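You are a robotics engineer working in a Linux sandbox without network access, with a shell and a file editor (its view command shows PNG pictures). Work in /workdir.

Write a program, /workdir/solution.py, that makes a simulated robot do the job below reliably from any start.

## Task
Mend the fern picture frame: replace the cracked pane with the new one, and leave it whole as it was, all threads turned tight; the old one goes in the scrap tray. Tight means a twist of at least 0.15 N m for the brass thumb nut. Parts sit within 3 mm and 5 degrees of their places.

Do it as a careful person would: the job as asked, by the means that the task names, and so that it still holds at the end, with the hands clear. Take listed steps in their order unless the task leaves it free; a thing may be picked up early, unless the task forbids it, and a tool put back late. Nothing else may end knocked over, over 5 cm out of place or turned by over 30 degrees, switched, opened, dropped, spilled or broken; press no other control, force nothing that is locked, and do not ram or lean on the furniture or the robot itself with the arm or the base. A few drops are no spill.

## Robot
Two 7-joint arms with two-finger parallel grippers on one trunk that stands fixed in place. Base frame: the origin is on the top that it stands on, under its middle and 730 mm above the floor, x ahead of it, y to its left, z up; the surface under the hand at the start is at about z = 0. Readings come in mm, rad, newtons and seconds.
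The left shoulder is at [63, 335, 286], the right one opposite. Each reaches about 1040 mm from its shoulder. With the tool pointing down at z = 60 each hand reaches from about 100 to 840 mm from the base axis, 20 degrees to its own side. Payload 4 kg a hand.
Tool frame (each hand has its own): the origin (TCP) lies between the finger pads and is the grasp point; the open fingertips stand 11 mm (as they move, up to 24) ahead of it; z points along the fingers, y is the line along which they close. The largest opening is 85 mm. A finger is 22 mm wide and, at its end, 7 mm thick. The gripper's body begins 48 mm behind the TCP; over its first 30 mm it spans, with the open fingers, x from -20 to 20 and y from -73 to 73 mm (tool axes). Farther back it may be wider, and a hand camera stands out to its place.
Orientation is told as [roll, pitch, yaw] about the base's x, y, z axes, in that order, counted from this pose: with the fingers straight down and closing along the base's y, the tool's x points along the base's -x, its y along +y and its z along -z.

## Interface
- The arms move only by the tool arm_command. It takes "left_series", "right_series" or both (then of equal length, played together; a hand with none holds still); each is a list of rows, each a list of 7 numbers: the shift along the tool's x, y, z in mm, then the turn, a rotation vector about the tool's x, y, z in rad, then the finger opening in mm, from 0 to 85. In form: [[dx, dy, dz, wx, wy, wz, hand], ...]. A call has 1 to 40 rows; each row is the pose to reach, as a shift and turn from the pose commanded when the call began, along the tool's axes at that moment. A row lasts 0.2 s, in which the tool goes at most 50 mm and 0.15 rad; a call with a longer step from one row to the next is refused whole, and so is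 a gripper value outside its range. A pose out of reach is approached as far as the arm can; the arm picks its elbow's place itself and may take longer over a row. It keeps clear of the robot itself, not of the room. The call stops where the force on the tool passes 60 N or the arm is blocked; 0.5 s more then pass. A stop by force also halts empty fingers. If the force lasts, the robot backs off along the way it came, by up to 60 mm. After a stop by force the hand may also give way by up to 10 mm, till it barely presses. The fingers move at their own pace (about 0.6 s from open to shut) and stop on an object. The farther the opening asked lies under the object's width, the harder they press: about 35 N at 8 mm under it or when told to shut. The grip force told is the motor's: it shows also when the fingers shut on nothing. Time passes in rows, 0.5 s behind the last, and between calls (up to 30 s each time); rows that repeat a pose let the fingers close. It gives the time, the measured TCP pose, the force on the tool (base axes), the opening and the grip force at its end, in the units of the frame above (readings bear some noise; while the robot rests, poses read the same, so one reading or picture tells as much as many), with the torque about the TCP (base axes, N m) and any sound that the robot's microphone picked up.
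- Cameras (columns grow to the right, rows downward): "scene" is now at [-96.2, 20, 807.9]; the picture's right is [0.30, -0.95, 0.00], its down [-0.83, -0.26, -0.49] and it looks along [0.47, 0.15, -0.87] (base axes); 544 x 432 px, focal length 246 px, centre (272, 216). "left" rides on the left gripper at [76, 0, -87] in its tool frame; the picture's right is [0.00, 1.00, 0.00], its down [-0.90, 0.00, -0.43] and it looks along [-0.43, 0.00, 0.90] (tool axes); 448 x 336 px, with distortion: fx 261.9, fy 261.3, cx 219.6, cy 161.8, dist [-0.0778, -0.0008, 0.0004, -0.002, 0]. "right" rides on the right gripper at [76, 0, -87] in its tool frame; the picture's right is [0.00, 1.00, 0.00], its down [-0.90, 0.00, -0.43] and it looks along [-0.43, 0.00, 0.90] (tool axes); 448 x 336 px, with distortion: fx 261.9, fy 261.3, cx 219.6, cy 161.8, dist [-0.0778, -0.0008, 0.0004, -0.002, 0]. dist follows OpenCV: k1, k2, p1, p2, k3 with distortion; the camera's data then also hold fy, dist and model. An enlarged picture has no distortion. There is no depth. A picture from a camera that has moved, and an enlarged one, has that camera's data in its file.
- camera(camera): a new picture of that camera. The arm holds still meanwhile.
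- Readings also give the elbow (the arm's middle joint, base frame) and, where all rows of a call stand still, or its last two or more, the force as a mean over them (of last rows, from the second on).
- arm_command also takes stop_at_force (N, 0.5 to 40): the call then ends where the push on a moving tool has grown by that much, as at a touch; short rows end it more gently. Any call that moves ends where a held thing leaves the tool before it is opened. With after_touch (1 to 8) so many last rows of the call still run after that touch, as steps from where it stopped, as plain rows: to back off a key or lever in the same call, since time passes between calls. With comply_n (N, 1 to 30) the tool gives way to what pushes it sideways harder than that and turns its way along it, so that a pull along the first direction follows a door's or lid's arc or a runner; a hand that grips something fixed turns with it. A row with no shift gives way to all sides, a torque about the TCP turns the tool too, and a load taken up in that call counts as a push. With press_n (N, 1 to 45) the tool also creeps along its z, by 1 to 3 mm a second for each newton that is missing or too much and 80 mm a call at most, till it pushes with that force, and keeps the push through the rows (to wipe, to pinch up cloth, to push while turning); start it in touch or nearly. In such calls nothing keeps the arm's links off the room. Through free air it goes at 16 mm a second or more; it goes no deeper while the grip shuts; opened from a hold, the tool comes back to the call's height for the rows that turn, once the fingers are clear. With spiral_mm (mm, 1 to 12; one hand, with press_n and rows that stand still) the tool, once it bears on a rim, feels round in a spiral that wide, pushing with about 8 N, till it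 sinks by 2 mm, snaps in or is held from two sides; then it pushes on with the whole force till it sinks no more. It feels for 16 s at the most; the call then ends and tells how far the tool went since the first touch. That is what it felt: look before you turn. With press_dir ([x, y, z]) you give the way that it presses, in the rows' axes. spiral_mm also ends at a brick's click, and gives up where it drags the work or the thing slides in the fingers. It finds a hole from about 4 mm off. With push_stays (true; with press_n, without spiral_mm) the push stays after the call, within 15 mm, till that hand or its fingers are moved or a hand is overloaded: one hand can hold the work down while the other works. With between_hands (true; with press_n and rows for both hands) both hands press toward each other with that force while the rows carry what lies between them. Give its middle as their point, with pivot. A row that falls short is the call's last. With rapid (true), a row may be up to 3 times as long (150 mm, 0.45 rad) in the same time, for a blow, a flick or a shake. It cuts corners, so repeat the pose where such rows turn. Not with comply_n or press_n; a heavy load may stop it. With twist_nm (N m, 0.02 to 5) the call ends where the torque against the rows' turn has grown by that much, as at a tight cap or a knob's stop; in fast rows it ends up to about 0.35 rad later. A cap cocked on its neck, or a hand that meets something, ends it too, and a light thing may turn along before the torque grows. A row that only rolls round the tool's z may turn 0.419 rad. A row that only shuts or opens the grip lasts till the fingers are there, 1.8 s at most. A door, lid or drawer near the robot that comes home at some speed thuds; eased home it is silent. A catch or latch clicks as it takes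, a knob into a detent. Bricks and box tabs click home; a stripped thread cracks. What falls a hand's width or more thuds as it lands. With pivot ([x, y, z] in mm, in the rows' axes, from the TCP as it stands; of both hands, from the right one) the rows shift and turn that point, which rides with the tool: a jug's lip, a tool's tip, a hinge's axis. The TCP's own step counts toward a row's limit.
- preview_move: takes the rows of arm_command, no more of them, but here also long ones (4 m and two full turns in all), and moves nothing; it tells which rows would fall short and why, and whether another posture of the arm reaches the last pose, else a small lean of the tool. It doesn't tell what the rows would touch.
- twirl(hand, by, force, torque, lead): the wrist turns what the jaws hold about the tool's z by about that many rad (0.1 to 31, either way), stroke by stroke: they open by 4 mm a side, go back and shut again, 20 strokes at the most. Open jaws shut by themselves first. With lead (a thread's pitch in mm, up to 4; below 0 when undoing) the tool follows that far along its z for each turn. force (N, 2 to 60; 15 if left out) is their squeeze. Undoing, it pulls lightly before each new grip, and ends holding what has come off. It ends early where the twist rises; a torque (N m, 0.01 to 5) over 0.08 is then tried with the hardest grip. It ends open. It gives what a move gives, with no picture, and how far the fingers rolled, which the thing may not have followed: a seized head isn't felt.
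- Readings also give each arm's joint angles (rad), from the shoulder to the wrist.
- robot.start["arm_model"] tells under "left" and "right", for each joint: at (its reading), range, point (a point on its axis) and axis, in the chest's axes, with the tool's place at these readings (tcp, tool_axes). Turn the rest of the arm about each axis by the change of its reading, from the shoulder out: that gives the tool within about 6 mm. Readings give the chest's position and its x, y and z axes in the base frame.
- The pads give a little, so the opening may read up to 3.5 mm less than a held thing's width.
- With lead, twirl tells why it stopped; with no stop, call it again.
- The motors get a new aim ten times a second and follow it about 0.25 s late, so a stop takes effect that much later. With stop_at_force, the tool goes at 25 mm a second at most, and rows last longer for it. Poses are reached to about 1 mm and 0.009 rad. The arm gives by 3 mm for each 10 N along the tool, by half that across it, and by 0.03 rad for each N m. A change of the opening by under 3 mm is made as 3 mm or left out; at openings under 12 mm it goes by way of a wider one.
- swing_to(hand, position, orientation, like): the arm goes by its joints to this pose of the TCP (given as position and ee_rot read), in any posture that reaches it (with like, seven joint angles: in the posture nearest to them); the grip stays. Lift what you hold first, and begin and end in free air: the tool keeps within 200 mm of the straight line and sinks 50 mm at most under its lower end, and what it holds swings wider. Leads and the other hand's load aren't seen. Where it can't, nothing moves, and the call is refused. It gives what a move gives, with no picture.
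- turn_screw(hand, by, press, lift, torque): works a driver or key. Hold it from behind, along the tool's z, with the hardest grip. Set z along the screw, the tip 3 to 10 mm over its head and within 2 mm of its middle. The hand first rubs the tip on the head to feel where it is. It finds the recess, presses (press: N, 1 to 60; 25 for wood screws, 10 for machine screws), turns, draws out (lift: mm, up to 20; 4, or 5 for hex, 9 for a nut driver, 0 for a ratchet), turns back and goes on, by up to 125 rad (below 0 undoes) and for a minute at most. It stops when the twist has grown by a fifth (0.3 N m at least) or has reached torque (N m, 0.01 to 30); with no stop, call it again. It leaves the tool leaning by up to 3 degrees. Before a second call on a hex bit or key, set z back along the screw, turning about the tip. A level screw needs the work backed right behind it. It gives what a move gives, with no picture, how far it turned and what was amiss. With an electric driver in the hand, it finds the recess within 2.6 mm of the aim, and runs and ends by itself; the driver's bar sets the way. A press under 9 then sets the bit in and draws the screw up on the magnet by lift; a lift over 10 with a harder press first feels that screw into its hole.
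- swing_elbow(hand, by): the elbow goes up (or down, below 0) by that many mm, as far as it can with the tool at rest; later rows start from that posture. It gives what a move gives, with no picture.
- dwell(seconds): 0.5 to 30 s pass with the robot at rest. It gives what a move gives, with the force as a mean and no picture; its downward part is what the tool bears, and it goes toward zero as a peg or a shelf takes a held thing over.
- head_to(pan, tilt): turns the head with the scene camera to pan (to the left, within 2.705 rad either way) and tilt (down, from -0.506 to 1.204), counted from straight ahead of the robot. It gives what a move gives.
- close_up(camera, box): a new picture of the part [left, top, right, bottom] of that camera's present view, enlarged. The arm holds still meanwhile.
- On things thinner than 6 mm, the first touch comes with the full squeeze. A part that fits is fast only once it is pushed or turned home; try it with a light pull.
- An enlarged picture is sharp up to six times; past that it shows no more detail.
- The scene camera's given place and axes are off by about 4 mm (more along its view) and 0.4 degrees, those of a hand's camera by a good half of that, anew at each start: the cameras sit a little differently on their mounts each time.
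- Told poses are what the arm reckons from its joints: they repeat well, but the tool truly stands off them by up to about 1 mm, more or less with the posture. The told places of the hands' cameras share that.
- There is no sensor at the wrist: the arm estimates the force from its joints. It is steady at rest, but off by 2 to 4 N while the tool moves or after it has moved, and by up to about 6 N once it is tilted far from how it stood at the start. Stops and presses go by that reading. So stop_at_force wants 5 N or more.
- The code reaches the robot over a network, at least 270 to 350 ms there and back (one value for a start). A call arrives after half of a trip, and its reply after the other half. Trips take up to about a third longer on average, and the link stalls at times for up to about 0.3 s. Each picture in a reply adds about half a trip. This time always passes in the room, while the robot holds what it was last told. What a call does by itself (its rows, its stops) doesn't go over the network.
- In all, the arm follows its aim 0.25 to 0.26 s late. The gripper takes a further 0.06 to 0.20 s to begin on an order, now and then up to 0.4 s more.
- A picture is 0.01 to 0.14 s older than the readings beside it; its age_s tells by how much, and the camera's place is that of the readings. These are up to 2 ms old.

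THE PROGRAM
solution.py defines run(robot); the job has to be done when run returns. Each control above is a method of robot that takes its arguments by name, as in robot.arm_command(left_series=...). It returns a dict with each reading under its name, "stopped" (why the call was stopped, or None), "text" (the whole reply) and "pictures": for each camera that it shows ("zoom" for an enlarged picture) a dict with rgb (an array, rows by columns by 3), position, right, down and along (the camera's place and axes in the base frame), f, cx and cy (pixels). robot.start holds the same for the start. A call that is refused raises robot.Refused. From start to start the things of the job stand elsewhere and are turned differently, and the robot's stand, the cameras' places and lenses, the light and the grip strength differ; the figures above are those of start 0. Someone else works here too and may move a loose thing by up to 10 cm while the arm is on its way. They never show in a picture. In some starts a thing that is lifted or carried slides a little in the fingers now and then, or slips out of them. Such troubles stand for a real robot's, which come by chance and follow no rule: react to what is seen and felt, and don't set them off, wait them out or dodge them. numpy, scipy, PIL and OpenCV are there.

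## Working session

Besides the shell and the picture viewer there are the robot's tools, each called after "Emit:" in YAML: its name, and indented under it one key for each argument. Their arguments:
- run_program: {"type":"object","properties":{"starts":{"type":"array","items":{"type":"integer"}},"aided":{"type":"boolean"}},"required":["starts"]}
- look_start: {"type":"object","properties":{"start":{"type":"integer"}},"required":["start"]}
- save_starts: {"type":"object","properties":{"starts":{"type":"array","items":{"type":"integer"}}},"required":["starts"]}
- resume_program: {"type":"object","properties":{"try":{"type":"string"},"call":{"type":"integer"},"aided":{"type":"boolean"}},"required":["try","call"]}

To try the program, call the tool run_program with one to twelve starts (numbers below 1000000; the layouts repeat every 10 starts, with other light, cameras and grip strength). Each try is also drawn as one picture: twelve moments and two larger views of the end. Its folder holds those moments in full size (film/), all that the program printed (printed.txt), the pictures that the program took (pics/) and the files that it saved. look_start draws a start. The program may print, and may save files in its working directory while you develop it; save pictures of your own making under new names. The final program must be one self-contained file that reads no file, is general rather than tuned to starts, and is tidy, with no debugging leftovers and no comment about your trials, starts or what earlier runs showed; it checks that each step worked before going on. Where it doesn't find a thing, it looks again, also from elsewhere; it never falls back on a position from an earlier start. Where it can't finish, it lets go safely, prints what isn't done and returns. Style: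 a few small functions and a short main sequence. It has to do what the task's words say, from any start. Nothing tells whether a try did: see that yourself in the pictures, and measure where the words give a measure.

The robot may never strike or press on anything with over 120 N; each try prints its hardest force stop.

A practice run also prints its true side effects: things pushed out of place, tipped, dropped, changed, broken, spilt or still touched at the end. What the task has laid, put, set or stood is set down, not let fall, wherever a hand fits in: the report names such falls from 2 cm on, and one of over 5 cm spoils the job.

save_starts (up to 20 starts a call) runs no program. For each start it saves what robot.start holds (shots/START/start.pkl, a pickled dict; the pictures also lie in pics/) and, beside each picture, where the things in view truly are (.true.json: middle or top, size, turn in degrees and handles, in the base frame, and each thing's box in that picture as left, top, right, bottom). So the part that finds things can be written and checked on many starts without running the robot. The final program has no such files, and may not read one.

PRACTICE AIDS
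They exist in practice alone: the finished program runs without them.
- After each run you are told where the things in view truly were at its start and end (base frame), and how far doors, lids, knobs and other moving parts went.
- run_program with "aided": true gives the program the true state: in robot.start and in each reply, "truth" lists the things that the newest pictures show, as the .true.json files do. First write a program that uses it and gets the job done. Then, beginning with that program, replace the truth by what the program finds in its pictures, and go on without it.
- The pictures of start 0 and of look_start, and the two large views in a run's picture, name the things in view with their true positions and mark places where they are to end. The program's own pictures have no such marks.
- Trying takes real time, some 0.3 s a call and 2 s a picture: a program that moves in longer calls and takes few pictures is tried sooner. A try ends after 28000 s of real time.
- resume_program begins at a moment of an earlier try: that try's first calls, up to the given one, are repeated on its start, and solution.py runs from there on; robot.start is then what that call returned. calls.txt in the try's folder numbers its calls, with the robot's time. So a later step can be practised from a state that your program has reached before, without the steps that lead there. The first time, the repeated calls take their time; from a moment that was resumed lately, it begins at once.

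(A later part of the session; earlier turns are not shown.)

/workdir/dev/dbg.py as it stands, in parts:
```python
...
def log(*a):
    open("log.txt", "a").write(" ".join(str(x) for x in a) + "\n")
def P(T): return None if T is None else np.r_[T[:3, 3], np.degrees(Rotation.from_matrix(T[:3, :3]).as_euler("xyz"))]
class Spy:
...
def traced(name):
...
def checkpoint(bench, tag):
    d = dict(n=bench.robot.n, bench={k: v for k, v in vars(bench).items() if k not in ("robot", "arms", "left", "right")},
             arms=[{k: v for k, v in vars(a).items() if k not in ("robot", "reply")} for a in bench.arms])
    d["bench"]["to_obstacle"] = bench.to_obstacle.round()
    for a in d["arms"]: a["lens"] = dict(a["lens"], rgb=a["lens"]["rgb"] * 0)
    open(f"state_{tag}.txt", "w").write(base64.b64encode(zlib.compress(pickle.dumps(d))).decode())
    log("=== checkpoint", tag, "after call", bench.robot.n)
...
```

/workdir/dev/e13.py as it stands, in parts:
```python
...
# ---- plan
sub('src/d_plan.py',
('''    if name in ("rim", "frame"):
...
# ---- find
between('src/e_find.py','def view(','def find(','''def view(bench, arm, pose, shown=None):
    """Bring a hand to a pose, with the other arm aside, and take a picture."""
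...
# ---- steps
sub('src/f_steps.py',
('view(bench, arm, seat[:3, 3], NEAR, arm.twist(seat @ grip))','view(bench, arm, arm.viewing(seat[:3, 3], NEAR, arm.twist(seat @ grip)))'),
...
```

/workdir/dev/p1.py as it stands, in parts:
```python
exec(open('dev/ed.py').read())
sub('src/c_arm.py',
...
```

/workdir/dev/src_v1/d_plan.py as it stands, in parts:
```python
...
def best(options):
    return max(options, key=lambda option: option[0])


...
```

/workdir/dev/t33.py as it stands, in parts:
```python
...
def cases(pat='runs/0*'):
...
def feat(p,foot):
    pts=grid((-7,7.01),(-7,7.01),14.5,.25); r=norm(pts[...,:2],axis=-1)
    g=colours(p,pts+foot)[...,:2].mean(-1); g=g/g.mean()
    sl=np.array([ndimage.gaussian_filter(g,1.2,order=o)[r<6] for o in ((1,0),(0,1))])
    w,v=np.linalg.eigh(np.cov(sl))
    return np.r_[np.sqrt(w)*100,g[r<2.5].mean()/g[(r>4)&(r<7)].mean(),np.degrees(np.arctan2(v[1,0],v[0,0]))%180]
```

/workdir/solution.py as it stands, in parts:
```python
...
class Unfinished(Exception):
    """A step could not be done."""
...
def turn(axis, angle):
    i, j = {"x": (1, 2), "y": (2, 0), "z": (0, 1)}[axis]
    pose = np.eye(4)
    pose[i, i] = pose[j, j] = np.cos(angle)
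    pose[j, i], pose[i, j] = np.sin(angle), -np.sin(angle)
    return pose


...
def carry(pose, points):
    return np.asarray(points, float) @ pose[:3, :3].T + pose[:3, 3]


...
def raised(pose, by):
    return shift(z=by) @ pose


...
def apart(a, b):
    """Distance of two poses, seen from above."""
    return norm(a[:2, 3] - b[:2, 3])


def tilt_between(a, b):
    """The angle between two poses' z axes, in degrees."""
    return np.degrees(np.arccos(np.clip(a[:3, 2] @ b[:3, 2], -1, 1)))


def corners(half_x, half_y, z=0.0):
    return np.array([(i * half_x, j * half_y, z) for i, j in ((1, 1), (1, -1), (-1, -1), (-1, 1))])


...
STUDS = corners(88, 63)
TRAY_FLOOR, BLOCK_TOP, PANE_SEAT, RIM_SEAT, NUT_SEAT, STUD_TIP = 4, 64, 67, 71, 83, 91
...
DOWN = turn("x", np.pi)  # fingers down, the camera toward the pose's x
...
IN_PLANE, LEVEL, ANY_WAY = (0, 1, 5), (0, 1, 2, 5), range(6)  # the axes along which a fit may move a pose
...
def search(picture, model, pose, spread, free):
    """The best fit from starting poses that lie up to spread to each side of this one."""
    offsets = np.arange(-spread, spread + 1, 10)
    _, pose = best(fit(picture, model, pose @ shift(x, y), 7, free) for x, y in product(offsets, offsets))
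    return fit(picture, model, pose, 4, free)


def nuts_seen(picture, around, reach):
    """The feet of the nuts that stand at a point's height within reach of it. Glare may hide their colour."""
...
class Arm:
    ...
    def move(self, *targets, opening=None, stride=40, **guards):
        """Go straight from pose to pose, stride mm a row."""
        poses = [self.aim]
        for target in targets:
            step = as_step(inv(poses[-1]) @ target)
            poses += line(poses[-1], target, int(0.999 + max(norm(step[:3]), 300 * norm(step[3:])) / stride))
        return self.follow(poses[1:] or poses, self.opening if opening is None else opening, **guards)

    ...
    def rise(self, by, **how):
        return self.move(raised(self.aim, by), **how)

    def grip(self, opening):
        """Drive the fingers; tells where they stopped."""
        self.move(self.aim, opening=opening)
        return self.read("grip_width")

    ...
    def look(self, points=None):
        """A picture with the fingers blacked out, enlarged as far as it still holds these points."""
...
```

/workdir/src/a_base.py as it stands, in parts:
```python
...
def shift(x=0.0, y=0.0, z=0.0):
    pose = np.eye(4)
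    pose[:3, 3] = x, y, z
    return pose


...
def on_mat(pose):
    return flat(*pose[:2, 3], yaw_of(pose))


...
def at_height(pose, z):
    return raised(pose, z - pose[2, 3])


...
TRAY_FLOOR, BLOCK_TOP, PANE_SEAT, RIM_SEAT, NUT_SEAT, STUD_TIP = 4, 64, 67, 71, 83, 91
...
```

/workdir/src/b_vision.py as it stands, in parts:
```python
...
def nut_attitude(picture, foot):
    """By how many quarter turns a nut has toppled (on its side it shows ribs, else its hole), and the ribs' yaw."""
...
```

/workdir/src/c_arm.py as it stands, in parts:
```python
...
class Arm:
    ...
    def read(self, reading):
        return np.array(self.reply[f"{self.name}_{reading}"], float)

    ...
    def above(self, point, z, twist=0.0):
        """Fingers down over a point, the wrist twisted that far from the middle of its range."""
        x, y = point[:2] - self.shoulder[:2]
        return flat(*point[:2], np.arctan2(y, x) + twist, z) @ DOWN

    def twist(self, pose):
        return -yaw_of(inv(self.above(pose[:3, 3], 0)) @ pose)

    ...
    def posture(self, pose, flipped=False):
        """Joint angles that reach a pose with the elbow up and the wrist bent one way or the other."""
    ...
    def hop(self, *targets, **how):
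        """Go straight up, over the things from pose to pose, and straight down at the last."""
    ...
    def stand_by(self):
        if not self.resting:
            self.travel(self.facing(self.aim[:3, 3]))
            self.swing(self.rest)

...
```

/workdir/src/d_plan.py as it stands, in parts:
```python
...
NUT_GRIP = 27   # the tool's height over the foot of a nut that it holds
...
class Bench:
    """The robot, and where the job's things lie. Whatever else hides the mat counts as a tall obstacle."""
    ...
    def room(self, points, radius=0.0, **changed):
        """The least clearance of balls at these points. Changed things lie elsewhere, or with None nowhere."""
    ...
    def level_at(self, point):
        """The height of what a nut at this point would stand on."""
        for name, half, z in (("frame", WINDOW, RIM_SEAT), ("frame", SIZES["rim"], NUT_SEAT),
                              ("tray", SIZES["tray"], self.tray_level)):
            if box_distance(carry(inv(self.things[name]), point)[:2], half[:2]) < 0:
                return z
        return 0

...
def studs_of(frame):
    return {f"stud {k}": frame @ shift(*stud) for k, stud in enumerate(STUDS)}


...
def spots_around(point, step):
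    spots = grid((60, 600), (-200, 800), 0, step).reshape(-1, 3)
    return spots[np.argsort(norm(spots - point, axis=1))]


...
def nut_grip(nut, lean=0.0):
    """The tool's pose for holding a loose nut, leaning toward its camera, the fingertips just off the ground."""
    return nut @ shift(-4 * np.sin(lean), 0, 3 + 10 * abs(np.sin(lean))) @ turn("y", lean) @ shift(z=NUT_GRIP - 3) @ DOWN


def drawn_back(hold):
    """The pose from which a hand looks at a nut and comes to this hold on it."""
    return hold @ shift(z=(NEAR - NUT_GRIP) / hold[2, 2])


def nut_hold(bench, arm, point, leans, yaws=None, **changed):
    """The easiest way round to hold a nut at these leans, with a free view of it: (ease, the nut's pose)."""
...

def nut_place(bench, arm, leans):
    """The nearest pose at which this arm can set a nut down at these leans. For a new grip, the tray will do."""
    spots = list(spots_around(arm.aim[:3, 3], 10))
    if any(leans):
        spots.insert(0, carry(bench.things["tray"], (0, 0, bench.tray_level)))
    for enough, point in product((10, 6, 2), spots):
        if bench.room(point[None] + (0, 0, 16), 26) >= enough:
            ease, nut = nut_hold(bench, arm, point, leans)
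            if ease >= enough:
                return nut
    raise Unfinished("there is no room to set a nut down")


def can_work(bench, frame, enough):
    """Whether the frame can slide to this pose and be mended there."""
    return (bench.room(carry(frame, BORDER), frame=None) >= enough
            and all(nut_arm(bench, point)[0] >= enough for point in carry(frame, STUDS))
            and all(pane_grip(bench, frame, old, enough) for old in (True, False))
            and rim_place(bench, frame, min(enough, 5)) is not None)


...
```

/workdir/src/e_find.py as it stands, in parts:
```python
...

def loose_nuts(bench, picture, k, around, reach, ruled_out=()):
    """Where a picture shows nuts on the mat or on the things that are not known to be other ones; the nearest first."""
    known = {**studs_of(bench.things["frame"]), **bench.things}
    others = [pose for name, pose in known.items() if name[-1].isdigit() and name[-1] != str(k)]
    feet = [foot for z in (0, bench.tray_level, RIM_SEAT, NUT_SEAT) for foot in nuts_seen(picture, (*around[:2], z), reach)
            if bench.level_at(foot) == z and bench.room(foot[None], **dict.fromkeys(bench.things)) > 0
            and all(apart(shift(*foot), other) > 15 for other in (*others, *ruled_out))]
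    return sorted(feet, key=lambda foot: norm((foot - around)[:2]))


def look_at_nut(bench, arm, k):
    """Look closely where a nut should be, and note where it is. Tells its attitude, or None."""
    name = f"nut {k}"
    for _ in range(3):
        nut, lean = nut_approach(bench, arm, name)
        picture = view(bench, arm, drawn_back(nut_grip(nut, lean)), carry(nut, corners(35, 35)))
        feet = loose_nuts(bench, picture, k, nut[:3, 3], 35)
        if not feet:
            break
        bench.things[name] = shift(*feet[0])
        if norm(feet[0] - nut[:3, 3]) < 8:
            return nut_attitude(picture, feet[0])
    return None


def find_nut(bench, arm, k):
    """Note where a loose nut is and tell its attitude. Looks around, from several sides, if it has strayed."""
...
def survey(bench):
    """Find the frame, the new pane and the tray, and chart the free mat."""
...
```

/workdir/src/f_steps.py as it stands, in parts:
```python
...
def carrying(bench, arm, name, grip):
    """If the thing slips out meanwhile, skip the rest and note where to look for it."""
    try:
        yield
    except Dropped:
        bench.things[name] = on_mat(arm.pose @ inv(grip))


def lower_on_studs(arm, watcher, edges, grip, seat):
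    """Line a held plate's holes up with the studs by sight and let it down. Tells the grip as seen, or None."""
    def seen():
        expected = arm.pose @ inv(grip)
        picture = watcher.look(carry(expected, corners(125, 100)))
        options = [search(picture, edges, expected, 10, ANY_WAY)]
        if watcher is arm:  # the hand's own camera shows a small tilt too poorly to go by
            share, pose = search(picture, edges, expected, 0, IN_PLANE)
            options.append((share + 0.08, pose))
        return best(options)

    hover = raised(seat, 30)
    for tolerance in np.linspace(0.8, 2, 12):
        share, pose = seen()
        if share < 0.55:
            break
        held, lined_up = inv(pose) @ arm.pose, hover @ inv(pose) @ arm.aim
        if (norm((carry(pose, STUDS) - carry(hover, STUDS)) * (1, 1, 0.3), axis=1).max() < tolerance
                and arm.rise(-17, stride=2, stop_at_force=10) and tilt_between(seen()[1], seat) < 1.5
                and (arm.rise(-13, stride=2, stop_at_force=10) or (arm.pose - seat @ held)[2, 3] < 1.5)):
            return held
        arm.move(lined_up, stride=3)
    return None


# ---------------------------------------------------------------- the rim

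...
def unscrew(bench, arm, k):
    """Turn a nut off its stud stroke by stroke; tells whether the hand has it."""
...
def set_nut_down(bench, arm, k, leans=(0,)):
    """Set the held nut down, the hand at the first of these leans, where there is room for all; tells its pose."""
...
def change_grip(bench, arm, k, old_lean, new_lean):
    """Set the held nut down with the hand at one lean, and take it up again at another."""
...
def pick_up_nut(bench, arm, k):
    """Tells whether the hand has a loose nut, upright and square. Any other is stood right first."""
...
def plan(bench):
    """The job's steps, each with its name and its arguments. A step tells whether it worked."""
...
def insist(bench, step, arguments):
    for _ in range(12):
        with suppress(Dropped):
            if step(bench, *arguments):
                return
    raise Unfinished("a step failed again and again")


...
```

```bash
cd /workdir && cat dev/dbg.py dev/m3.py dev/build.py dev/t21.py dev/t31.py dev/t32.py dev/t33.py; ls runs | tail -20; nproc; free -g; df -h . | tail -1
```

```text
# ======================================================== development only
import pickle, base64, zlib, warnings, time, traceback
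np.set_printoptions(precision=2, suppress=True, linewidth=200)
DEPTH = []
def log(*a):
    open("log.txt", "a").write(" ".join(str(x) for x in a) + "\n")
def P(T): return None if T is None else np.r_[T[:3, 3], np.degrees(Rotation.from_matrix(T[:3, :3]).as_euler("xyz"))]
class Spy:
    def __init__(s, robot, n=0): s.r, s.start, s.Refused, s.n, s.truth = robot, robot.start, robot.Refused, n, {}
    def __getattr__(s, name):
        def call(**k):
            s.n += 1
            try: r = getattr(s.r, name)(**k)
            except s.Refused as e: log(s.n, name, "REFUSED", e); raise
            h = k.get("hand") or ("left" if "left_series" in k else "right" if "right_series" in k else None)
            if h:
                extra = [l for l in r["text"].split("\n") if not l.startswith(("left_", "right_", "chest", "head", "time", "left joints allow", "right joints allow"))]
                log(s.n, name[:5], h[0], len(k.get(h + "_series", [])), *[f"{a}={b}" for a, b in k.items() if "series" not in a and a not in ("hand", "position", "orientation", "like")],
                    "t", r.get("time"), *[str(r[h + "_" + q]).replace(" ", "") for q in ("position", "ft_force", "torque", "grip_width", "finger_force")], np.round(r[h + "_joint angles"], 1), r["stopped"] or "", extra or "")
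            else: log(s.n, name, k.get("camera", ""))
            s.last = r
            if "left the tool" in str(r.get("stopped")) or "heard" in r.get("text",""): print("SLIP/heard at call", s.n)
            for t in r.get("truth", []):
                if any(w in t["name"] for w in ("pane", "nut", "rim", "fern", "tray", "block")):
                    c = np.array(t["centre"]); old = s.truth.setdefault(t["name"], [])
                    if not any(norm(c - o) < 2.5 for o in old[-(12 if "nut" in t["name"] else 1):]):
                        old.append(c); log("      T", t["name"], c, t.get("yaw"), t.get("tilt"))
            return r
        return call
def traced(name):
    f = globals()[name]
    def g(*a, **k):
        DEPTH.append(name)
        try: r = f(*a, **k)
        finally: DEPTH.pop()
        if DEPTH and DEPTH[-1] in ("search", "still_there"): return r
        show = lambda x: P(x) if isinstance(x, np.ndarray) and x.shape == (4, 4) else round(float(x), 2) if isinstance(x, float) else x.name if isinstance(x, Arm) else x
        log("   >", name, *[x for x in a if isinstance(x, str)], *(map(show, r) if isinstance(r, tuple) else [show(r)]))
        return r
    globals()[name] = g
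_look = Arm.look
def look(s, *a):
    p = _look(s, *a); pickle.dump(p, open(f"p{s.robot.n}.pkl", "wb")); return p
Arm.look = look
def checkpoint(bench, tag):
    d = dict(n=bench.robot.n, bench={k: v for k, v in vars(bench).items() if k not in ("robot", "arms", "left", "right")},
             arms=[{k: v for k, v in vars(a).items() if k not in ("robot", "reply")} for a in bench.arms])
    d["bench"]["to_obstacle"] = bench.to_obstacle.round()
    for a in d["arms"]: a["lens"] = dict(a["lens"], rgb=a["lens"]["rgb"] * 0)
    open(f"state_{tag}.txt", "w").write(base64.b64encode(zlib.compress(pickle.dumps(d))).decode())
    log("=== checkpoint", tag, "after call", bench.robot.n)
def restore(robot):
    if not STATE: return Bench(Spy(robot))
    d = pickle.loads(zlib.decompress(base64.b64decode(STATE)))
    bench = Bench.__new__(Bench); bench.robot = Spy(robot, d["n"]); vars(bench).update(d["bench"])
    bench.arms = bench.left, bench.right = Arm.__new__(Arm), Arm.__new__(Arm)
    for a, v in zip(bench.arms, d["arms"]): vars(a).update(v, robot=bench.robot, reply=robot.start)
    for a in bench.arms:
        if np.allclose(a.aim, a.rest, atol=.2): a.aim = a.rest
    return bench
def scene(bench, point, r=150):
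    pic = bench.robot.camera(camera="scene")["pictures"]["scene"] if not hasattr(Spy, "pic") else Spy.pic
    Spy.pic = pic
    return close_up(bench.robot, "scene", pic, np.array(point, float) + corners(r, r))
for n in ("fit","search","spot","work_place","rim_place","choose_pane_grip","loose_nuts","thread_holds","start_thread","still_there","seated"): traced(n)
def stepped(name):
    f=globals()[name]
    def g(bench,*a):
        k=[x for x in a if isinstance(x,int)]
        checkpoint(bench,f"{bench.robot.n}"); log("=== step",name,*k)
        try: r=f(bench,*a)
        except Exception as e: log("=== RAISED",name,repr(e)); print("raised",name,repr(e)); log(traceback.format_exc()); raise
        if r is False or (r is not None and not r): log("=== FAILED",name,*k); print("retry",name,*k)
        return r
    globals()[name]=g
for n in ("make_room","take_off_nut","take_off_rim","scrap_old_pane","put_on_new_pane","put_on_rim","put_on_nut","slide_frame"): stepped(n)
_run=run
def run(robot):
    try: _run(Spy(robot))
    except Exception as e: log(traceback.format_exc()); print(repr(e))
"""build.py main [statefile]: solution.py = src + debug + main"""
import sys,glob
s=''.join(open(f).read() for f in sorted(glob.glob('/workdir/src/*.py')))
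if len(sys.argv)>1:
    s+=open('/workdir/dev/dbg.py').read()+'STATE = %r\n'%(open(sys.argv[2]).read() if len(sys.argv)>2 else '')+open(sys.argv[1]).read()
open('/workdir/solution.py','w').write(s); compile(s,'solution.py','exec')
import sys,glob,pickle,zlib,base64
src=''.join(open(f).read() for f in sorted(glob.glob('/workdir/src/*.py')))
exec(src)
np.set_printoptions(precision=1,suppress=True,linewidth=200)
def load(f):
    d=pickle.loads(zlib.decompress(base64.b64decode(open(f).read())))
    b=Bench.__new__(Bench); vars(b).update(d['bench']); b.arms=b.left,b.right=Arm.__new__(Arm),Arm.__new__(Arm)
    for a,v in zip(b.arms,d['arms']): vars(a).update(v)
    b.right_edge=b.FLOOR[b.to_obstacle>20][:,1].min()-20
    return b
def states(run): return sorted(glob.glob(f'runs/{run}/state_*.txt'),key=lambda f:int(f.split('_')[-1][:-4]))
def draw(b,home=None):
    im=cv2.cvtColor(cv2.resize(((b.to_obstacle>0)*200).astype(np.uint8),None,fx=2,fy=2),cv2.COLOR_GRAY2RGB)
    for n,T in [*b.things.items(),*([('frame',home)] if home is not None else [])]:
        c=carry(T,corners(*SIZES[n.split()[0]][:2])); cv2.polylines(im,[((c-b.FLOOR[0,0])[:,1::-1]/2).astype(np.int32)],True,(255,0,0) if n=='rim' else (0,160,0) if T is home else (0,0,255))
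    for x,y,r in COLUMNS: cv2.circle(im,(int(y+600)//2,int(x+100)//2),int(r)//2,(255,128,0))
    return np.ascontiguousarray(im[::-1,::-1][:,50:730])
def sheet(ims,n=2):
    ims=ims+[ims[0]*0]*(-len(ims)%n)
    cv2.imwrite('m.png',np.vstack([np.hstack(ims[k:k+n]) for k in range(0,len(ims),n)])[...,::-1])
if __name__=='__main__':
    ims=[]
    for s in (30,31,32,33,34,35,36,37,28,39):
        S=states(f'015_start{s}'); b=load(S[min(len(S)-1,7)]); im=draw(b,load(S[0]).things['frame']); cv2.putText(im,str(s),(10,30),0,1,(255,255,0)); ims.append(im)
    sheet(ims)
__name__='x'
exec(open('dev/t21.py').read())
import time,multiprocessing as mp
OFF={6:(-50,-150),7:(0,100),8:(0,100),9:(0,-200)}
def gap(b,n,m):
    A=b.things[n]; pts=carry(A,np.vstack([outline(*SIZES[n][:2],0,0)[:,:3],corners(*SIZES[n][:2])]))
    return box_distance(carry(inv(b.things[m]),pts)[:,:2],SIZES[m][:2]).min()
def make(i):
    L=i%10; b=load(states('015_start36' if L==6 else f'017_start4{L}')[0])
    if i>=10:
        r=np.random.default_rng(i); dx,dy=OFF.get(L,(0,0))
        while True:
            b.things=dict(frame=flat(r.uniform(183,335)+dx,r.uniform(135,220)+dy,np.radians(r.uniform(-120,-60))),
              pane=flat(r.uniform(220,315)+dx,r.uniform(455,545)+dy,np.radians(r.uniform(*PY))),
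              tray=flat(r.uniform(285,335)+dx,r.uniform(-140,-50)+dy,np.radians(r.uniform(*TY))))
            if min(gap(b,'frame','pane'),gap(b,'frame','tray'))>GAP and min(b.room(carry(b.things[n],BORDER),frame=None,pane=None,tray=None) for n in ('frame','pane'))>0: break
    return b
PY,TY,GAP=(-120,-60),(-120,-60),12
def whole(i):
    b=make(i); t=time.time(); home=b.things['frame']; out=[f'{i}']
    try:
        W=work_place(b); out.append('slide %s %.0f e%.0f'%((W-home)[:2,3].round(),np.degrees(yaw_of(inv(home)@W)),bar_grip(b,raised(home,RIM_SEAT),raised(W,RIM_SEAT))[0]))
        nuts=[(nut_arm(b,p)[1],k,p) for k,p in enumerate(carry(W,STUDS))]
        out.append('lvl%d'%[e for e in (ROOM,ROOM/2,0,-99) if can_work(b,W,e)][0])
        b.things['frame']=W; R=b.things['rim']=next(p for p in (rim_place(b,W,e) for e in (ROOM,9,5,0)) if p is not None); e,a,g=bar_grip(b,raised(W,RIM_SEAT),R,glass=W,**studs_of(W)); out.append('rim %s %s e%.0f q%.1f'%(R[:2,3],a.name[0],min(e,b.room(carry(R,BORDER),rim=None)),a.posture(R@g)[0]-.3*a.twist(R@g) if a is b.right else 9))
        for a,k,p in nuts:
            q=nut_place(b,a,p); e,h=nut_hold(b,a,q); b.things[f'nut {k}']=shift(*q); el=a.posture(h)[0]-.3*a.twist(h)
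            out.append('%s%d,%d%s'%(a.name[0],q[0],q[1],'!%.1f'%el if a is b.right and el<.1 else ''))
        for old in (True,False):
            g,f=choose_pane_grip(b,old); fr=from_right(W); a=b.right
            way=scoop_path(fr,AT_FRAME,g,2)+(way_to_tray(fr,b.things['tray'],g)+scoop_path(bed_in(b.things['tray']),AT_TRAY,turned_over(g),3)[::-1] if old else way_to_frame(fr,from_right(b.things['pane']),g)[::-1]+scoop_path(from_right(b.things['pane']),AT_BLOCK,g,3)[::-1])
            Q=np.array([a.posture(p,f) for e in zip(way,way[1:]) for p in line(*e,5)])
            out.append('%s q6>%.2f q1>%.2f'%('F' if f else 'n',abs(Q[:,5]).min(),Q[:,0].min()))
    except Unfinished as e: out.append('FAIL '+str(e))
    return ' '.join(out)+' %.0fs'%(time.time()-t)
import os; os.environ['OMP_NUM_THREADS']=os.environ['OPENBLAS_NUM_THREADS']='1'
exec(open('dev/t31.py').read())
__name__='__main__'
def job(i): return whole(i)
with mp.Pool() as p:
    for l in p.imap(job,eval(sys.argv[1])): print(l,flush=True)
__name__='x'
exec(open('dev/t21.py').read())
import re
def cases(pat='runs/0*'):
    for d in sorted(glob.glob(pat)):
        try: L=open(d+'/log.txt').read().split('\n')
        except: continue
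        n=None
        for l in L:
            m=re.match(r'(\d+) close_up',l)
            if m: n=m[1]
            m=re.search(r'> loose_nuts \[array\(\[([^]]*)\]',l)
            if m:
                try: p=pickle.load(open(f'{d}/p{n}.pkl','rb'))
                except Exception: continue
                yield d[5:8]+'_'+d[-2:]+':'+n,p,np.array(eval(m[1]))
def feat(p,foot):
    pts=grid((-7,7.01),(-7,7.01),14.5,.25); r=norm(pts[...,:2],axis=-1)
    g=colours(p,pts+foot)[...,:2].mean(-1); g=g/g.mean()
    sl=np.array([ndimage.gaussian_filter(g,1.2,order=o)[r<6] for o in ((1,0),(0,1))])
    w,v=np.linalg.eigh(np.cov(sl))
    return np.r_[np.sqrt(w)*100,g[r<2.5].mean()/g[(r>4)&(r<7)].mean(),np.degrees(np.arctan2(v[1,0],v[0,0]))%180]
017_start40
017_start41
017_start42
017_start43
017_start44
017_start45
017_start46
017_start47
017_start48
017_start49
018_start50
018_start51
018_start52
018_start53
018_start54
018_start55
018_start56
018_start57
018_start58
018_start59
2
               total        used        free      shared  buff/cache   available
Mem:               3           0           3           0           0           3
Swap:              0           0           0
/dev/vda        252G  2.4G   79G   3% /
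```

```bash
cd /workdir && python - <<'E'
s=open('dev/t21.py').read()
s=s.replace("    b.right_edge=","    vars(b).setdefault('tray_level',TRAY_FLOOR)\n    b.right_edge=")
open('dev/t21.py','w').write(s)
s=open('dev/t31.py').read()
s=s.replace("""q=nut_place(b,a,p); e,h=nut_hold(b,a,q); b.things[f'nut {k}']=shift(*q); el=a.posture(h)[0]-.3*a.twist(h)""",
"""a.aim=a.above(p,110); n=nut_place(b,a,(0,)); q=n[:3,3]; h=nut_grip(n); b.things[f'nut {k}']=shift(*q); el=a.posture(h)[0]-.3*a.twist(h)
            if b.level_at(q): out.append('INTRAY')""")
s=s.replace("""        for old in (True,False):
            g,f""","""        for a in b.arms:
            a.aim=a.above(W[:3,3],110)
            for leans in ((0,-.39,-.785),(.785,.39,0)):
                t1=time.time()
                try: n=nut_place(b,a,leans); out.append('[%s %s e%.0f %.0fs]'%(a.name[0],'tray' if n[2,3] else n[:2,3].astype(int),nut_hold(b,a,n[:3,3],leans)[0],time.time()-t1))
                except Unfinished: out.append('[%s NONE]'%a.name[0])
        for old in (True,False):
            g,f""")
open('dev/t31.py','w').write(s)
E
cat > dev/t35.py <<'E'
exec(open('dev/t33.py').read())
import collections
c=collections.Counter()
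for tag,p,foot in cases('runs/01[78]*'):
    q,ax=nut_attitude(p,foot); c[q]+=1
    if q: print(tag,q,None if ax is None else np.degrees(ax),feat(p,foot))
print(c)
E
python dev/t35.py; timeout 560 python dev/t32.py 'range(10)' | cut -c1-330
```

```text
018_50:350 1 176.86676808608092 [  1.8   2.8   1.3 173.2]
018_50:353 1 173.1050590867692 [  2.1   3.6   1.1 173.7]
018_59:119 2 None [ 2.5  2.8  0.6 87.6]
018_59:121 2 None [ 3.5  3.9  0.7 54.5]
018_59:129 2 None [ 2.2  2.5  0.7 99.5]
018_59:132 2 None [ 3.   3.1  0.6 88.6]
018_59:134 2 None [  2.7   2.9   0.7 157.3]
018_59:145 2 None [  4.6   4.9   0.4 125.6]
018_59:348 2 None [  4.6   5.    0.4 131.2]
Counter({0: 116, 2: 7, 1: 2})
0 slide [0. 0.] 10 e28 lvl14 rim [120. 145.] r e16 q1.9 r220,270 r440,30!0.0 r160,140 r170,20 [l [ 140 -110] e11 13s] [l [400 480] e13 12s] [r [340 -70] e6 36s] [r [ 370 -150] e7 45s] n q6>1.24 q1>0.14 n q6>0.50 q1>0.28 132s
1 slide [15.  0.] 30 e28 lvl14 rim [135. 145.] r e10 q1.8 r140,180 l430,310 r390,70 r150,120 [l [450  70] e11 7s] [l [450  70] e10 7s] [r [450  80] e11 6s] [r tray e6 26s] n q6>0.83 q1>0.34 F q6>0.52 q1>0.36 61s
2 slide [45. 15.] 20 e28 lvl14 rim [105. 145.] r e9 q1.6 r430,250 l430,320 r420,160 r130,130 [l [ 120 -110] e11 18s] [l [460 480] e12 11s] [r tray e14 0s] [r [360 -60] e8 40s] n q6>0.83 q1>0.40 n q6>0.47 q1>0.45 81s
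3 slide [-30. -15.] -20 e28 lvl14 rim [405. 415.] l e14 q9.0 r200,310 r420,260 r420,40!0.1 r180,80 [l [ 130 -110] e11 12s] [l [460 180] e10 2s] [r [350 -60] e7 31s] [r [170  20] e7 30s] n q6>1.24 q1>0.15 n q6>0.62 q1>0.24 84s
4 slide [105.  15.] 20 e28 lvl14 rim [135. 145.] r e11 q1.7 r230,330 r420,260 r440,120 r150,120 [l [ 120 -120] e12 18s] [l [460 310] e11 4s] [r [540 140] e7 40s] [r [300 -10] e6 34s] n q6>1.02 q1>0.21 F q6>0.93 q1>0.31 108s
5 slide [105.   0.] 0 e28 lvl14 rim [ 75. 130.] r e10 q1.4 r170,230 r420,260 r400,50 r180,20 [l [ 460 -180] e13 23s] [l [460  10] e12 7s] [r [ 460 -170] e11 20s] [r [ 430 -150] e11 17s] n q6>0.92 q1>0.23 n q6>0.64 q1>0.35 78s
6 slide [30.  0.] 20 e28 lvl14 rim [390. 115.] r e14 q0.4 r150,160 r240,180 l370,-80 r380,90 [l tray e14 0s] [l [410 430] e11 11s] [r [380 260] e13 7s] [r NONE] n q6>0.97 q1>-0.32 n q6>0.77 q1>-0.17 77s
7 slide [105.  15.] -40 e14 lvl14 rim [120. 175.] r e9 q1.6 l410,430 l470,440 r220,340 r150,200 [l [ 130 -110] e10 22s] [l [460 680] e14 20s] [r [330  10] e8 45s] [r [270  40] e8 43s] n q6>0.83 q1>0.48 F q6>0.56 q1>1.09 143s
8 slide [60. 15.] 20 e28 lvl14 rim [120. 175.] r e17 q1.7 l410,430 l470,400 r430,130 r290,130 [l [ 140 -110] e14 24s] [l [130 -80] e13 22s] [r tray e14 0s] [r [130 190] e9 41s] n q6>0.69 q1>0.51 F q6>0.48 q1>1.07 101s
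9 slide [45.  0.] 10 e28 lvl14 rim [405. -20.] r e14 q0.2 r170,140 r350,130 r390,-50 l150,-160 [l tray e14 0s] [l [410 130] e11 5s] [r [410   0] e12 3s] [r [410 130] e11 6s] n q6>1.15 q1>-0.26 n q6>0.96 q1>-0.26 22s
```

```bash
cd /workdir && cat dev/ed.py && cat > dev/e14.py <<'E'
exec(open('dev/ed.py').read())
def swap(f,a,b,new):
    s=open('src/'+f).read(); i=s.index(a); j=s.index(b,i); open('src/'+f,'w').write(s[:i]+new+s[j:])
swap('d_plan.py','def nut_place(','def can_work(','''def nut_place(bench, arm, leans):
    """The nearest pose at which this arm can set a nut down at these leans. For a new grip, the tray will do."""
    ease, place = 0, None
    for point in spots_around(arm.aim[:3, 3], 20 if any(leans) else 10):
        point[2] = bench.level_at(point)
        gap = bench.room(point[None] + (0, 0, 16), 26)
        if gap > ease and point[2] <= any(leans) * bench.tray_level:
            hand_ease, nut = nut_hold(bench, arm, point, leans)
            ease, place = best([(ease, place), (min(gap, hand_ease), nut)])
        if ease > 9:
            break
    if place is None:
        raise Unfinished("there is no room to set a nut down")
    return place


''')
swap('d_plan.py','    return nut @ shift(-4 * np.sin','def drawn_back','''    between_pads = nut @ shift(-4 * np.sin(lean), 0, 3 + 10 * abs(np.sin(lean)))
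    return between_pads @ turn("y", lean) @ shift(z=NUT_GRIP - 3) @ DOWN


''')
swap('e_find.py','def loose_nuts(','def look_at_nut','''def loose_nuts(bench, picture, k, around, reach, ruled_out=()):
    """Where a picture shows nuts, on the mat or on things, that are not known to be others; the nearest first."""
    known = {**studs_of(bench.things["frame"]), **bench.things}
    others = [pose for name, pose in known.items() if name[-1].isdigit() and name[-1] != str(k)]
    feet = [foot for z in (0, bench.tray_level, RIM_SEAT, NUT_SEAT)
            for foot in nuts_seen(picture, (*around[:2], z), reach)
            if bench.level_at(foot) == z and bench.room(foot[None], **dict.fromkeys(bench.things)) > 0
            and all(apart(shift(*foot), other) > 15 for other in (*others, *ruled_out))]
    return sorted(feet, key=lambda foot: norm((foot - around)[:2]))


''')
swap('f_steps.py','def lower_on_studs(','# ---------------------------------------------------------------- the rim','''def held_pose(arm, watcher, edges, grip):
    """How well a held plate shows, and its pose. The holding hand's camera can tell only a clear sag."""
    expected = arm.pose @ inv(grip)
    picture = watcher.look(carry(expected, corners(125, 100)))
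    if watcher is not arm:
        return search(picture, edges, expected, 10, ANY_WAY)
    share, level = search(picture, edges, expected, 0, IN_PLANE)
    about_the_pads = 3 + np.abs(grip[:3, 1]).argmax()
    return best([(share + 0.08, level), search(picture, edges, expected, 10, (*LEVEL, about_the_pads))])


def lower_on_studs(arm, watcher, edges, grip, seat):
    """Line a held plate's holes up with the studs by sight and let it down. Tells the grip as seen, or None."""
    hover = raised(seat, 30)
    for tolerance in np.linspace(0.8, 2, 12):
        share, pose = held_pose(arm, watcher, edges, grip)
        if share < 0.55:
            break
        held, lined_up = inv(pose) @ arm.pose, hover @ inv(pose) @ arm.aim
        if (norm((carry(pose, STUDS) - carry(hover, STUDS)) * (1, 1, 0.3), axis=1).max() < tolerance
                and arm.rise(-17, stride=2, stop_at_force=10)
                and tilt_between(held_pose(arm, watcher, edges, grip)[1], seat) < 1.5
                and (arm.rise(-13, stride=2, stop_at_force=10) or (arm.pose - seat @ held)[2, 3] < 1.5)):
            return held
        arm.move(lined_up, stride=3)
    return None


''')
E
python dev/e14.py && python dev/build.py && python dev/names.py; awk 'length>120{print FILENAME": "FNR}' solution.py; timeout 560 python dev/t32.py 'range(10)' | cut -c1-330; cat dev/m4.py dev/m5.py
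```

```text
def sub(p,*pairs):
    s=open(p).read()
    for a,b in pairs:
        assert a in s,(p,a); s=s.replace(a,b)
    open(p,'w').write(s)
def between(p,a,b,new):
    s=open(p).read(); i=s.index(a); j=s.index(b,i) if b else len(s)
    open(p,'w').write(s[:i]+new+s[j:])
undefined set() unused {'__init__'}
lines 1296 long []
0 slide [0. 0.] 10 e28 lvl14 rim [120. 145.] r e16 q1.9 r220,270 r480,180 r440,40!0.1 r160,140 [l tray e14 6s] [l [400 480] e13 6s] [r tray e10 4s] [r tray e5 12s] n q6>1.24 q1>0.14 n q6>0.50 q1>0.28 37s
1 slide [15.  0.] 30 e28 lvl14 rim [135. 145.] r e10 q1.8 r190,350 l430,310 r370,70 r150,120 [l tray e10 6s] [l [460  80] e10 3s] [r [440  80] e14 2s] [r tray e9 3s] n q6>0.83 q1>0.34 F q6>0.52 q1>0.36 29s
2 slide [45. 15.] 20 e28 lvl14 rim [105. 145.] r e9 q1.6 r420,260 l430,320 r420,150 r130,130 [l tray e14 3s] [l tray e14 3s] [r tray e14 4s] [r tray e12 7s] n q6>0.83 q1>0.40 n q6>0.47 q1>0.45 30s
3 slide [-30. -15.] -20 e28 lvl14 rim [405. 415.] l e14 q9.0 r200,310 r420,260 r420,40!0.1 r180,80 [l tray e14 6s] [l [460 180] e10 1s] [r tray e7 10s] [r [160  20] e6 9s] n q6>1.24 q1>0.15 n q6>0.62 q1>0.24 36s
4 slide [105.  15.] 20 e28 lvl14 rim [135. 145.] r e11 q1.7 r230,330 r420,260 r440,120 r150,110 [l tray e12 5s] [l tray e10 7s] [r tray e13 5s] [r tray e13 2s] n q6>1.02 q1>0.21 F q6>0.93 q1>0.31 34s
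5 slide [105.   0.] 0 e28 lvl14 rim [ 75. 130.] r e10 q1.4 r170,230 r420,260 r430,100 r190,40 [l [ 120 -100] e10 7s] [l [440  20] e13 2s] [r [ 460 -180] e14 9s] [r tray e10 4s] n q6>0.92 q1>0.23 n q6>0.64 q1>0.35 34s
6 slide [30.  0.] 20 e28 lvl14 rim [390. 115.] r e14 q0.4 r150,160 r250,180 l350,-100 r380,80 [l [380 140] e7 5s] [l [420 300] e9 4s] [r [380 260] e13 4s] [r NONE] n q6>0.97 q1>-0.32 n q6>0.77 q1>-0.17 34s
7 slide [105.  15.] -40 e14 lvl14 rim [120. 175.] r e9 q1.6 l410,430 l470,440 r220,340 r150,200 [l [ 120 -120] e14 10s] [l tray e10 8s] [r tray e14 6s] [r tray e11 6s] n q6>0.83 q1>0.48 F q6>0.56 q1>1.09 46s
8 slide [60. 15.] 20 e28 lvl14 rim [120. 175.] r e17 q1.7 l410,430 l470,400 r430,130 r290,130 [l tray e13 4s] [l tray e12 4s] [r tray e11 4s] [r tray e14 4s] n q6>0.69 q1>0.51 F q6>0.48 q1>1.07 31s
9 slide [45.  0.] 10 e28 lvl14 rim [405. -20.] r e14 q0.2 r110,90 r350,130 r390,-50 l150,-160 [l [420 120] e14 2s] [l [420 120] e14 2s] [r [440 200] e14 3s] [r [420 120] e12 2s] n q6>1.15 q1>-0.26 n q6>0.96 q1>-0.26 19s
for n in ("fit","search","spot","nuts_seen","tugs_in_vain"): traced(n)
def nut(arm):
    log("   nut",[(t['centre'],t['yaw'],t['tilt']) for t in arm.robot.last.get('truth',[]) if t['name']=='brass thumb nut' and norm(np.array(t['centre'][:2])-arm.pose[:2,3])<30])
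def err(arm): s=as_step(inv(arm.aim)@arm.pose); return np.r_[s[:3],s[3:]*1000]
def main(robot):
    bench=restore(robot)
    E={}
    for arm in bench.arms:
        for k in (0,2):
            p=carry(bench.things["frame"],STUDS[k]); view(bench,arm,p+(0,0,71),NEAR)
            for j in range(3):
                T=arm.above(p+(5*j,0,0),150,1.5-j*.3)
                arm.move(shift(15,15,40)@T); arm.move(T); E.setdefault("fast",[]).append(err(arm))
                arm.move(T); E.setdefault("again",[]).append(err(arm))
                arm.follow([T]*4,85); E.setdefault("again4",[]).append(err(arm))
                arm.rise(-6,stride=1.5); E.setdefault("slow",[]).append(err(arm))
                arm.rise(-4); E.setdefault("step4",[]).append(err(arm))
    for k,v in E.items(): v=np.array(v); log("ERR",k,v.mean(0),v.std(0),np.abs(v).max(0))
    pickle.dump(E,open("E.pkl","wb"))
    for k,off in enumerate(((0,0),(1.5,0),(0,-2),(-2,2))):
        arm=bench.right
        hold = find_nut(bench, arm, k)
        arm.move(raised(hold, 20), opening=36); arm.move(hold, stride=5, stop_at_force=12); arm.grip(14)
        del bench.things[f"nut {k}"]
        arm.move(shift(*off)@over_stud(bench, arm, k, STUD_TIP + NUT_GRIP + 5, STROKE / 2))
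        arm.rise(-5, stride=1.5); nut(arm)
        arm.follow([arm.aim]*3,14,press_n=8,spiral_mm=3); nut(arm); log(arm.reply["text"][:400])
        for j in range(4 if k<2 else 1):
            arm.reply=arm.robot.twirl(hand=arm.name,by=31 if k<2 else 8,force=30 if k%2 else 15,torque=.2,lead=1.0); arm.aim=arm.pose; nut(arm)
            if arm.reply["stopped"]: break
        arm.grip(36)
def run(robot):
    try: main(robot)
    except Exception as e: log(traceback.format_exc()); print(repr(e))
def grips_all(bench, frame, old, enough):
    arm, tray, pane, frame = bench.right, bench.things["tray"], from_right(bench.things["pane"]), from_right(frame)
    bare = dict(frame=None, tray=None, pane=None, base=frame, **studs_of(frame))
    for grip, flipped in product(edge_grips(), (False, True)):
        if bench.ease(arm, scoop_path(frame, AT_FRAME, grip, 2), flipped, frame=None, tray=None) < enough: continue
        if old: way, end = way_to_tray(frame, tray, grip), scoop_path(bed_in(tray), AT_TRAY, turned_over(grip), 3)
        else: way, end = way_to_frame(frame, pane, grip), scoop_path(pane, AT_BLOCK, grip, 3)
        if (bench.ease(arm, end, flipped, **bare) >= enough and all(arm.slack(pose, flipped) >= enough for pose in way + line(*way[:2], 6))):
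            yield grip, flipped
def run(robot):
    from itertools import islice
    bench=Bench(Spy(robot)); survey(bench); place=work_place(bench); arm=bench.right; arm.stand_by()
    def tr(T,fl):
        try: arm.swing(T,fl); return 'stop' if arm.reply['stopped'] else 'ok'
        except robot.Refused: return 'NO'
    for old in (True,False):
        for grip,fl in list(islice(grips_all(bench,place,old,9),8))[::2]:
            path=scoop_path(from_right(place),AT_FRAME,grip) if old else scoop_path(from_right(bench.things['pane']),AT_BLOCK,grip)
            T=at_height(path[0],300); out=[]
            for via in (at_height(arm.rest,300),arm.facing(T[:3,3])):
                out.append(tr(via,False)); out.append(tr(T,fl)); out.append(np.round(np.abs(arm.read('joint angles')-arm.posture(T,fl)).max(),1)); out.append(tr(via,False)); out.append('|')
            log('RES',old,fl,np.round(arm.posture(T,fl),1),*out)
    arm.swing(arm.rest)
    for arm,p in ((bench.right,(233,300,0)),(bench.left,(340,325,0))):
        arm.come_out(np.array(p)); arm.travel(arm.above(np.array(p),170,2.0))
        for by in (400,-120,400):
            arm.reply=bench.robot.swing_elbow(hand=arm.name,by=by); log('EL',arm.read('elbow'))
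        arm.stand_by()
    r=robot.twirl(hand='right',by=0.5,force=25,torque=.25,lead=1); log(list(r))
```

```bash
cd /workdir && for d in runs/01[4-8]*; do n=$(grep -c "left the tool" $d/log.txt 2>/dev/null); if [ "$n" != "0" ] && [ -n "$n" ]; then echo $d; grep -E "left the tool|=== step" $d/log.txt | grep -B1 "left the tool" | cut -c1-200; fi; done
```

```text
runs/015_start20
=== step take_off_nut 3
159 arm_c r 32 t 576.8 [517.4,-425.6,162.5] [-0.8,0.4,0.9] [0.12,-0.1,0.04] 14.4 0.1 [-0.6  0.6 -0.6  1.6  0.4  1.   0.4] stopped in row 27 (right hand): the held thing left the tool; the commanded po
runs/015_start36
=== step put_on_rim
259 arm_c r 7 t 798.9 [355.8,189.2,159.6] [-0.1,-0.8,-0.3] [0.0,0.03,-0.07] 18.1 0.1 [ 0.8  0.9 -0.6  1.1  0.5  1.3  2. ] stopped in row 7 (right hand): the held thing left the tool; the commanded pos
runs/018_start50
=== step put_on_nut 1
344 arm_c r 7 t 1098.7 [160.6,140.4,141.3] [0.6,1.8,0.2] [-0.37,0.0,0.16] 14.4 0.0 [ 1.6  0.6  0.3  1.6 -0.2  0.9 -0.6] stopped in row 7 (right hand): the held thing left the tool; the commanded pose 
runs/018_start52
=== step put_on_rim
312 arm_c r 7 stop_at_force=10 t 889.1 [297.3,140.9,107.9] [-0.1,1.0,4.6] [-0.32,-0.18,0.03] 18.0 0.4 [ 1.2  0.7  0.2  1.5 -0.2  0.9 -1. ] stopped in row 5 (right hand): the held thing left the tool; 
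runs/018_start59
=== step take_off_nut 1
113 arm_c l 8 t 336.6 [380.0,9.8,51.7] [-0.2,0.2,2.9] [-0.12,-0.08,0.04] 13.5 0.0 [ 0.7  0.7 -0.1  1.8  0.1  0.6 -0.1] stopped in row 8 (left hand): the held thing left the tool; the commanded pose is
=== step take_off_nut 1
127 arm_c l 20 t 360.2 [319.1,18.3,160.4] [-0.3,0.2,0.4] [-0.03,0.0,0.0] 14.5 0.1 [ 1.   0.4  0.2  1.9 -0.1  0.9 -1.4] stopped in row 6 (left hand): the held thing left the tool; the commanded pose is
```

```bash
cd /workdir && cat > dev/m6.py <<'E'
for n in ("work_place","loose_nuts","thread_holds","start_thread","nut_attitude","nut_place","nut_approach","find_nut","pick_up_nut","change_grip"): traced(n)
def stepped(name):
    f=globals()[name]
    def g(bench,*a):
        k=[x for x in a if isinstance(x,int)]
        checkpoint(bench,f"{bench.robot.n}"); log("=== step",name,*k)
        try: r=f(bench,*a)
        except Exception as e: log("=== RAISED",name,repr(e)); print("raised",name,repr(e)); log(traceback.format_exc()); raise
        if not r: log("=== FAILED",name,*k)
        return r
    globals()[name]=g
for n in ("make_room","take_off_nut","put_on_nut"): stepped(n)
def true_nut(bench,k):
    p=bench.things[f"nut {k}"][:3,3]
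    T=[t for t in bench.robot.last.get("truth",[]) if "nut" in t["name"]]
    t=min(T,key=lambda t:norm(np.array(t["centre"][:2])-p[:2])) if T else None
    return t and (np.round(t["centre"]),t["tilt"])
def main(robot):
    bench=Bench(Spy(robot)); survey(bench); steps=plan(bench)
    rng=np.random.default_rng(int(abs(bench.things["frame"][0,3])*100))
    insist(bench,make_room,steps[0][2:])
    _,_,arm,k=steps[1+rng.integers(4)]
    name=f"nut {k}"
    assert unscrew(bench,arm,k)
    for j in range(3):
        try:
            if j<2:
                goal=drawn_back(nut_grip(nut_place(bench,arm,(0,)))) if j==0 else arm.above(carry(bench.things["frame"],STUDS[k]),160)
                to=at_height(arm.aim,160); to=shift(*(goal-to)[:2,3]*rng.uniform(0.1,.8))@to
                arm.hop(to); arm.grip(40); log("=== DROP",P(to)); bench.things[name]=on_mat(arm.pose@DOWN)
            else:
                arm.move(drawn_back(arm.aim),stride=20)
                change_grip(bench,arm,k,0,-np.pi/4); set_nut_down(bench,arm,k,(np.pi/4,0)); log("=== TIPPED")
        except Dropped: log("=== real drop"); bench.things[name]=on_mat(arm.pose@DOWN)
        n0=bench.robot.n
        a=find_nut(bench,arm,k); print("found",j,a[0],true_nut(bench,k),bench.robot.n-n0)
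        if j<2:
            def take(bench):
                checkpoint(bench,f"{bench.robot.n}")
                with carrying(bench,arm,name,DOWN): return pick_up_nut(bench,arm,k)
            insist(bench,take,())
        else: insist(bench,put_on_nut,(arm,k))
        print("ok",bench.robot.n-n0)
    for arm in bench.arms: arm.stand_by()
def run(robot):
    try: main(robot)
    except Exception as e: log(traceback.format_exc()); print(repr(e))
E
python dev/build.py dev/m6.py
```

```text
(no output)
```

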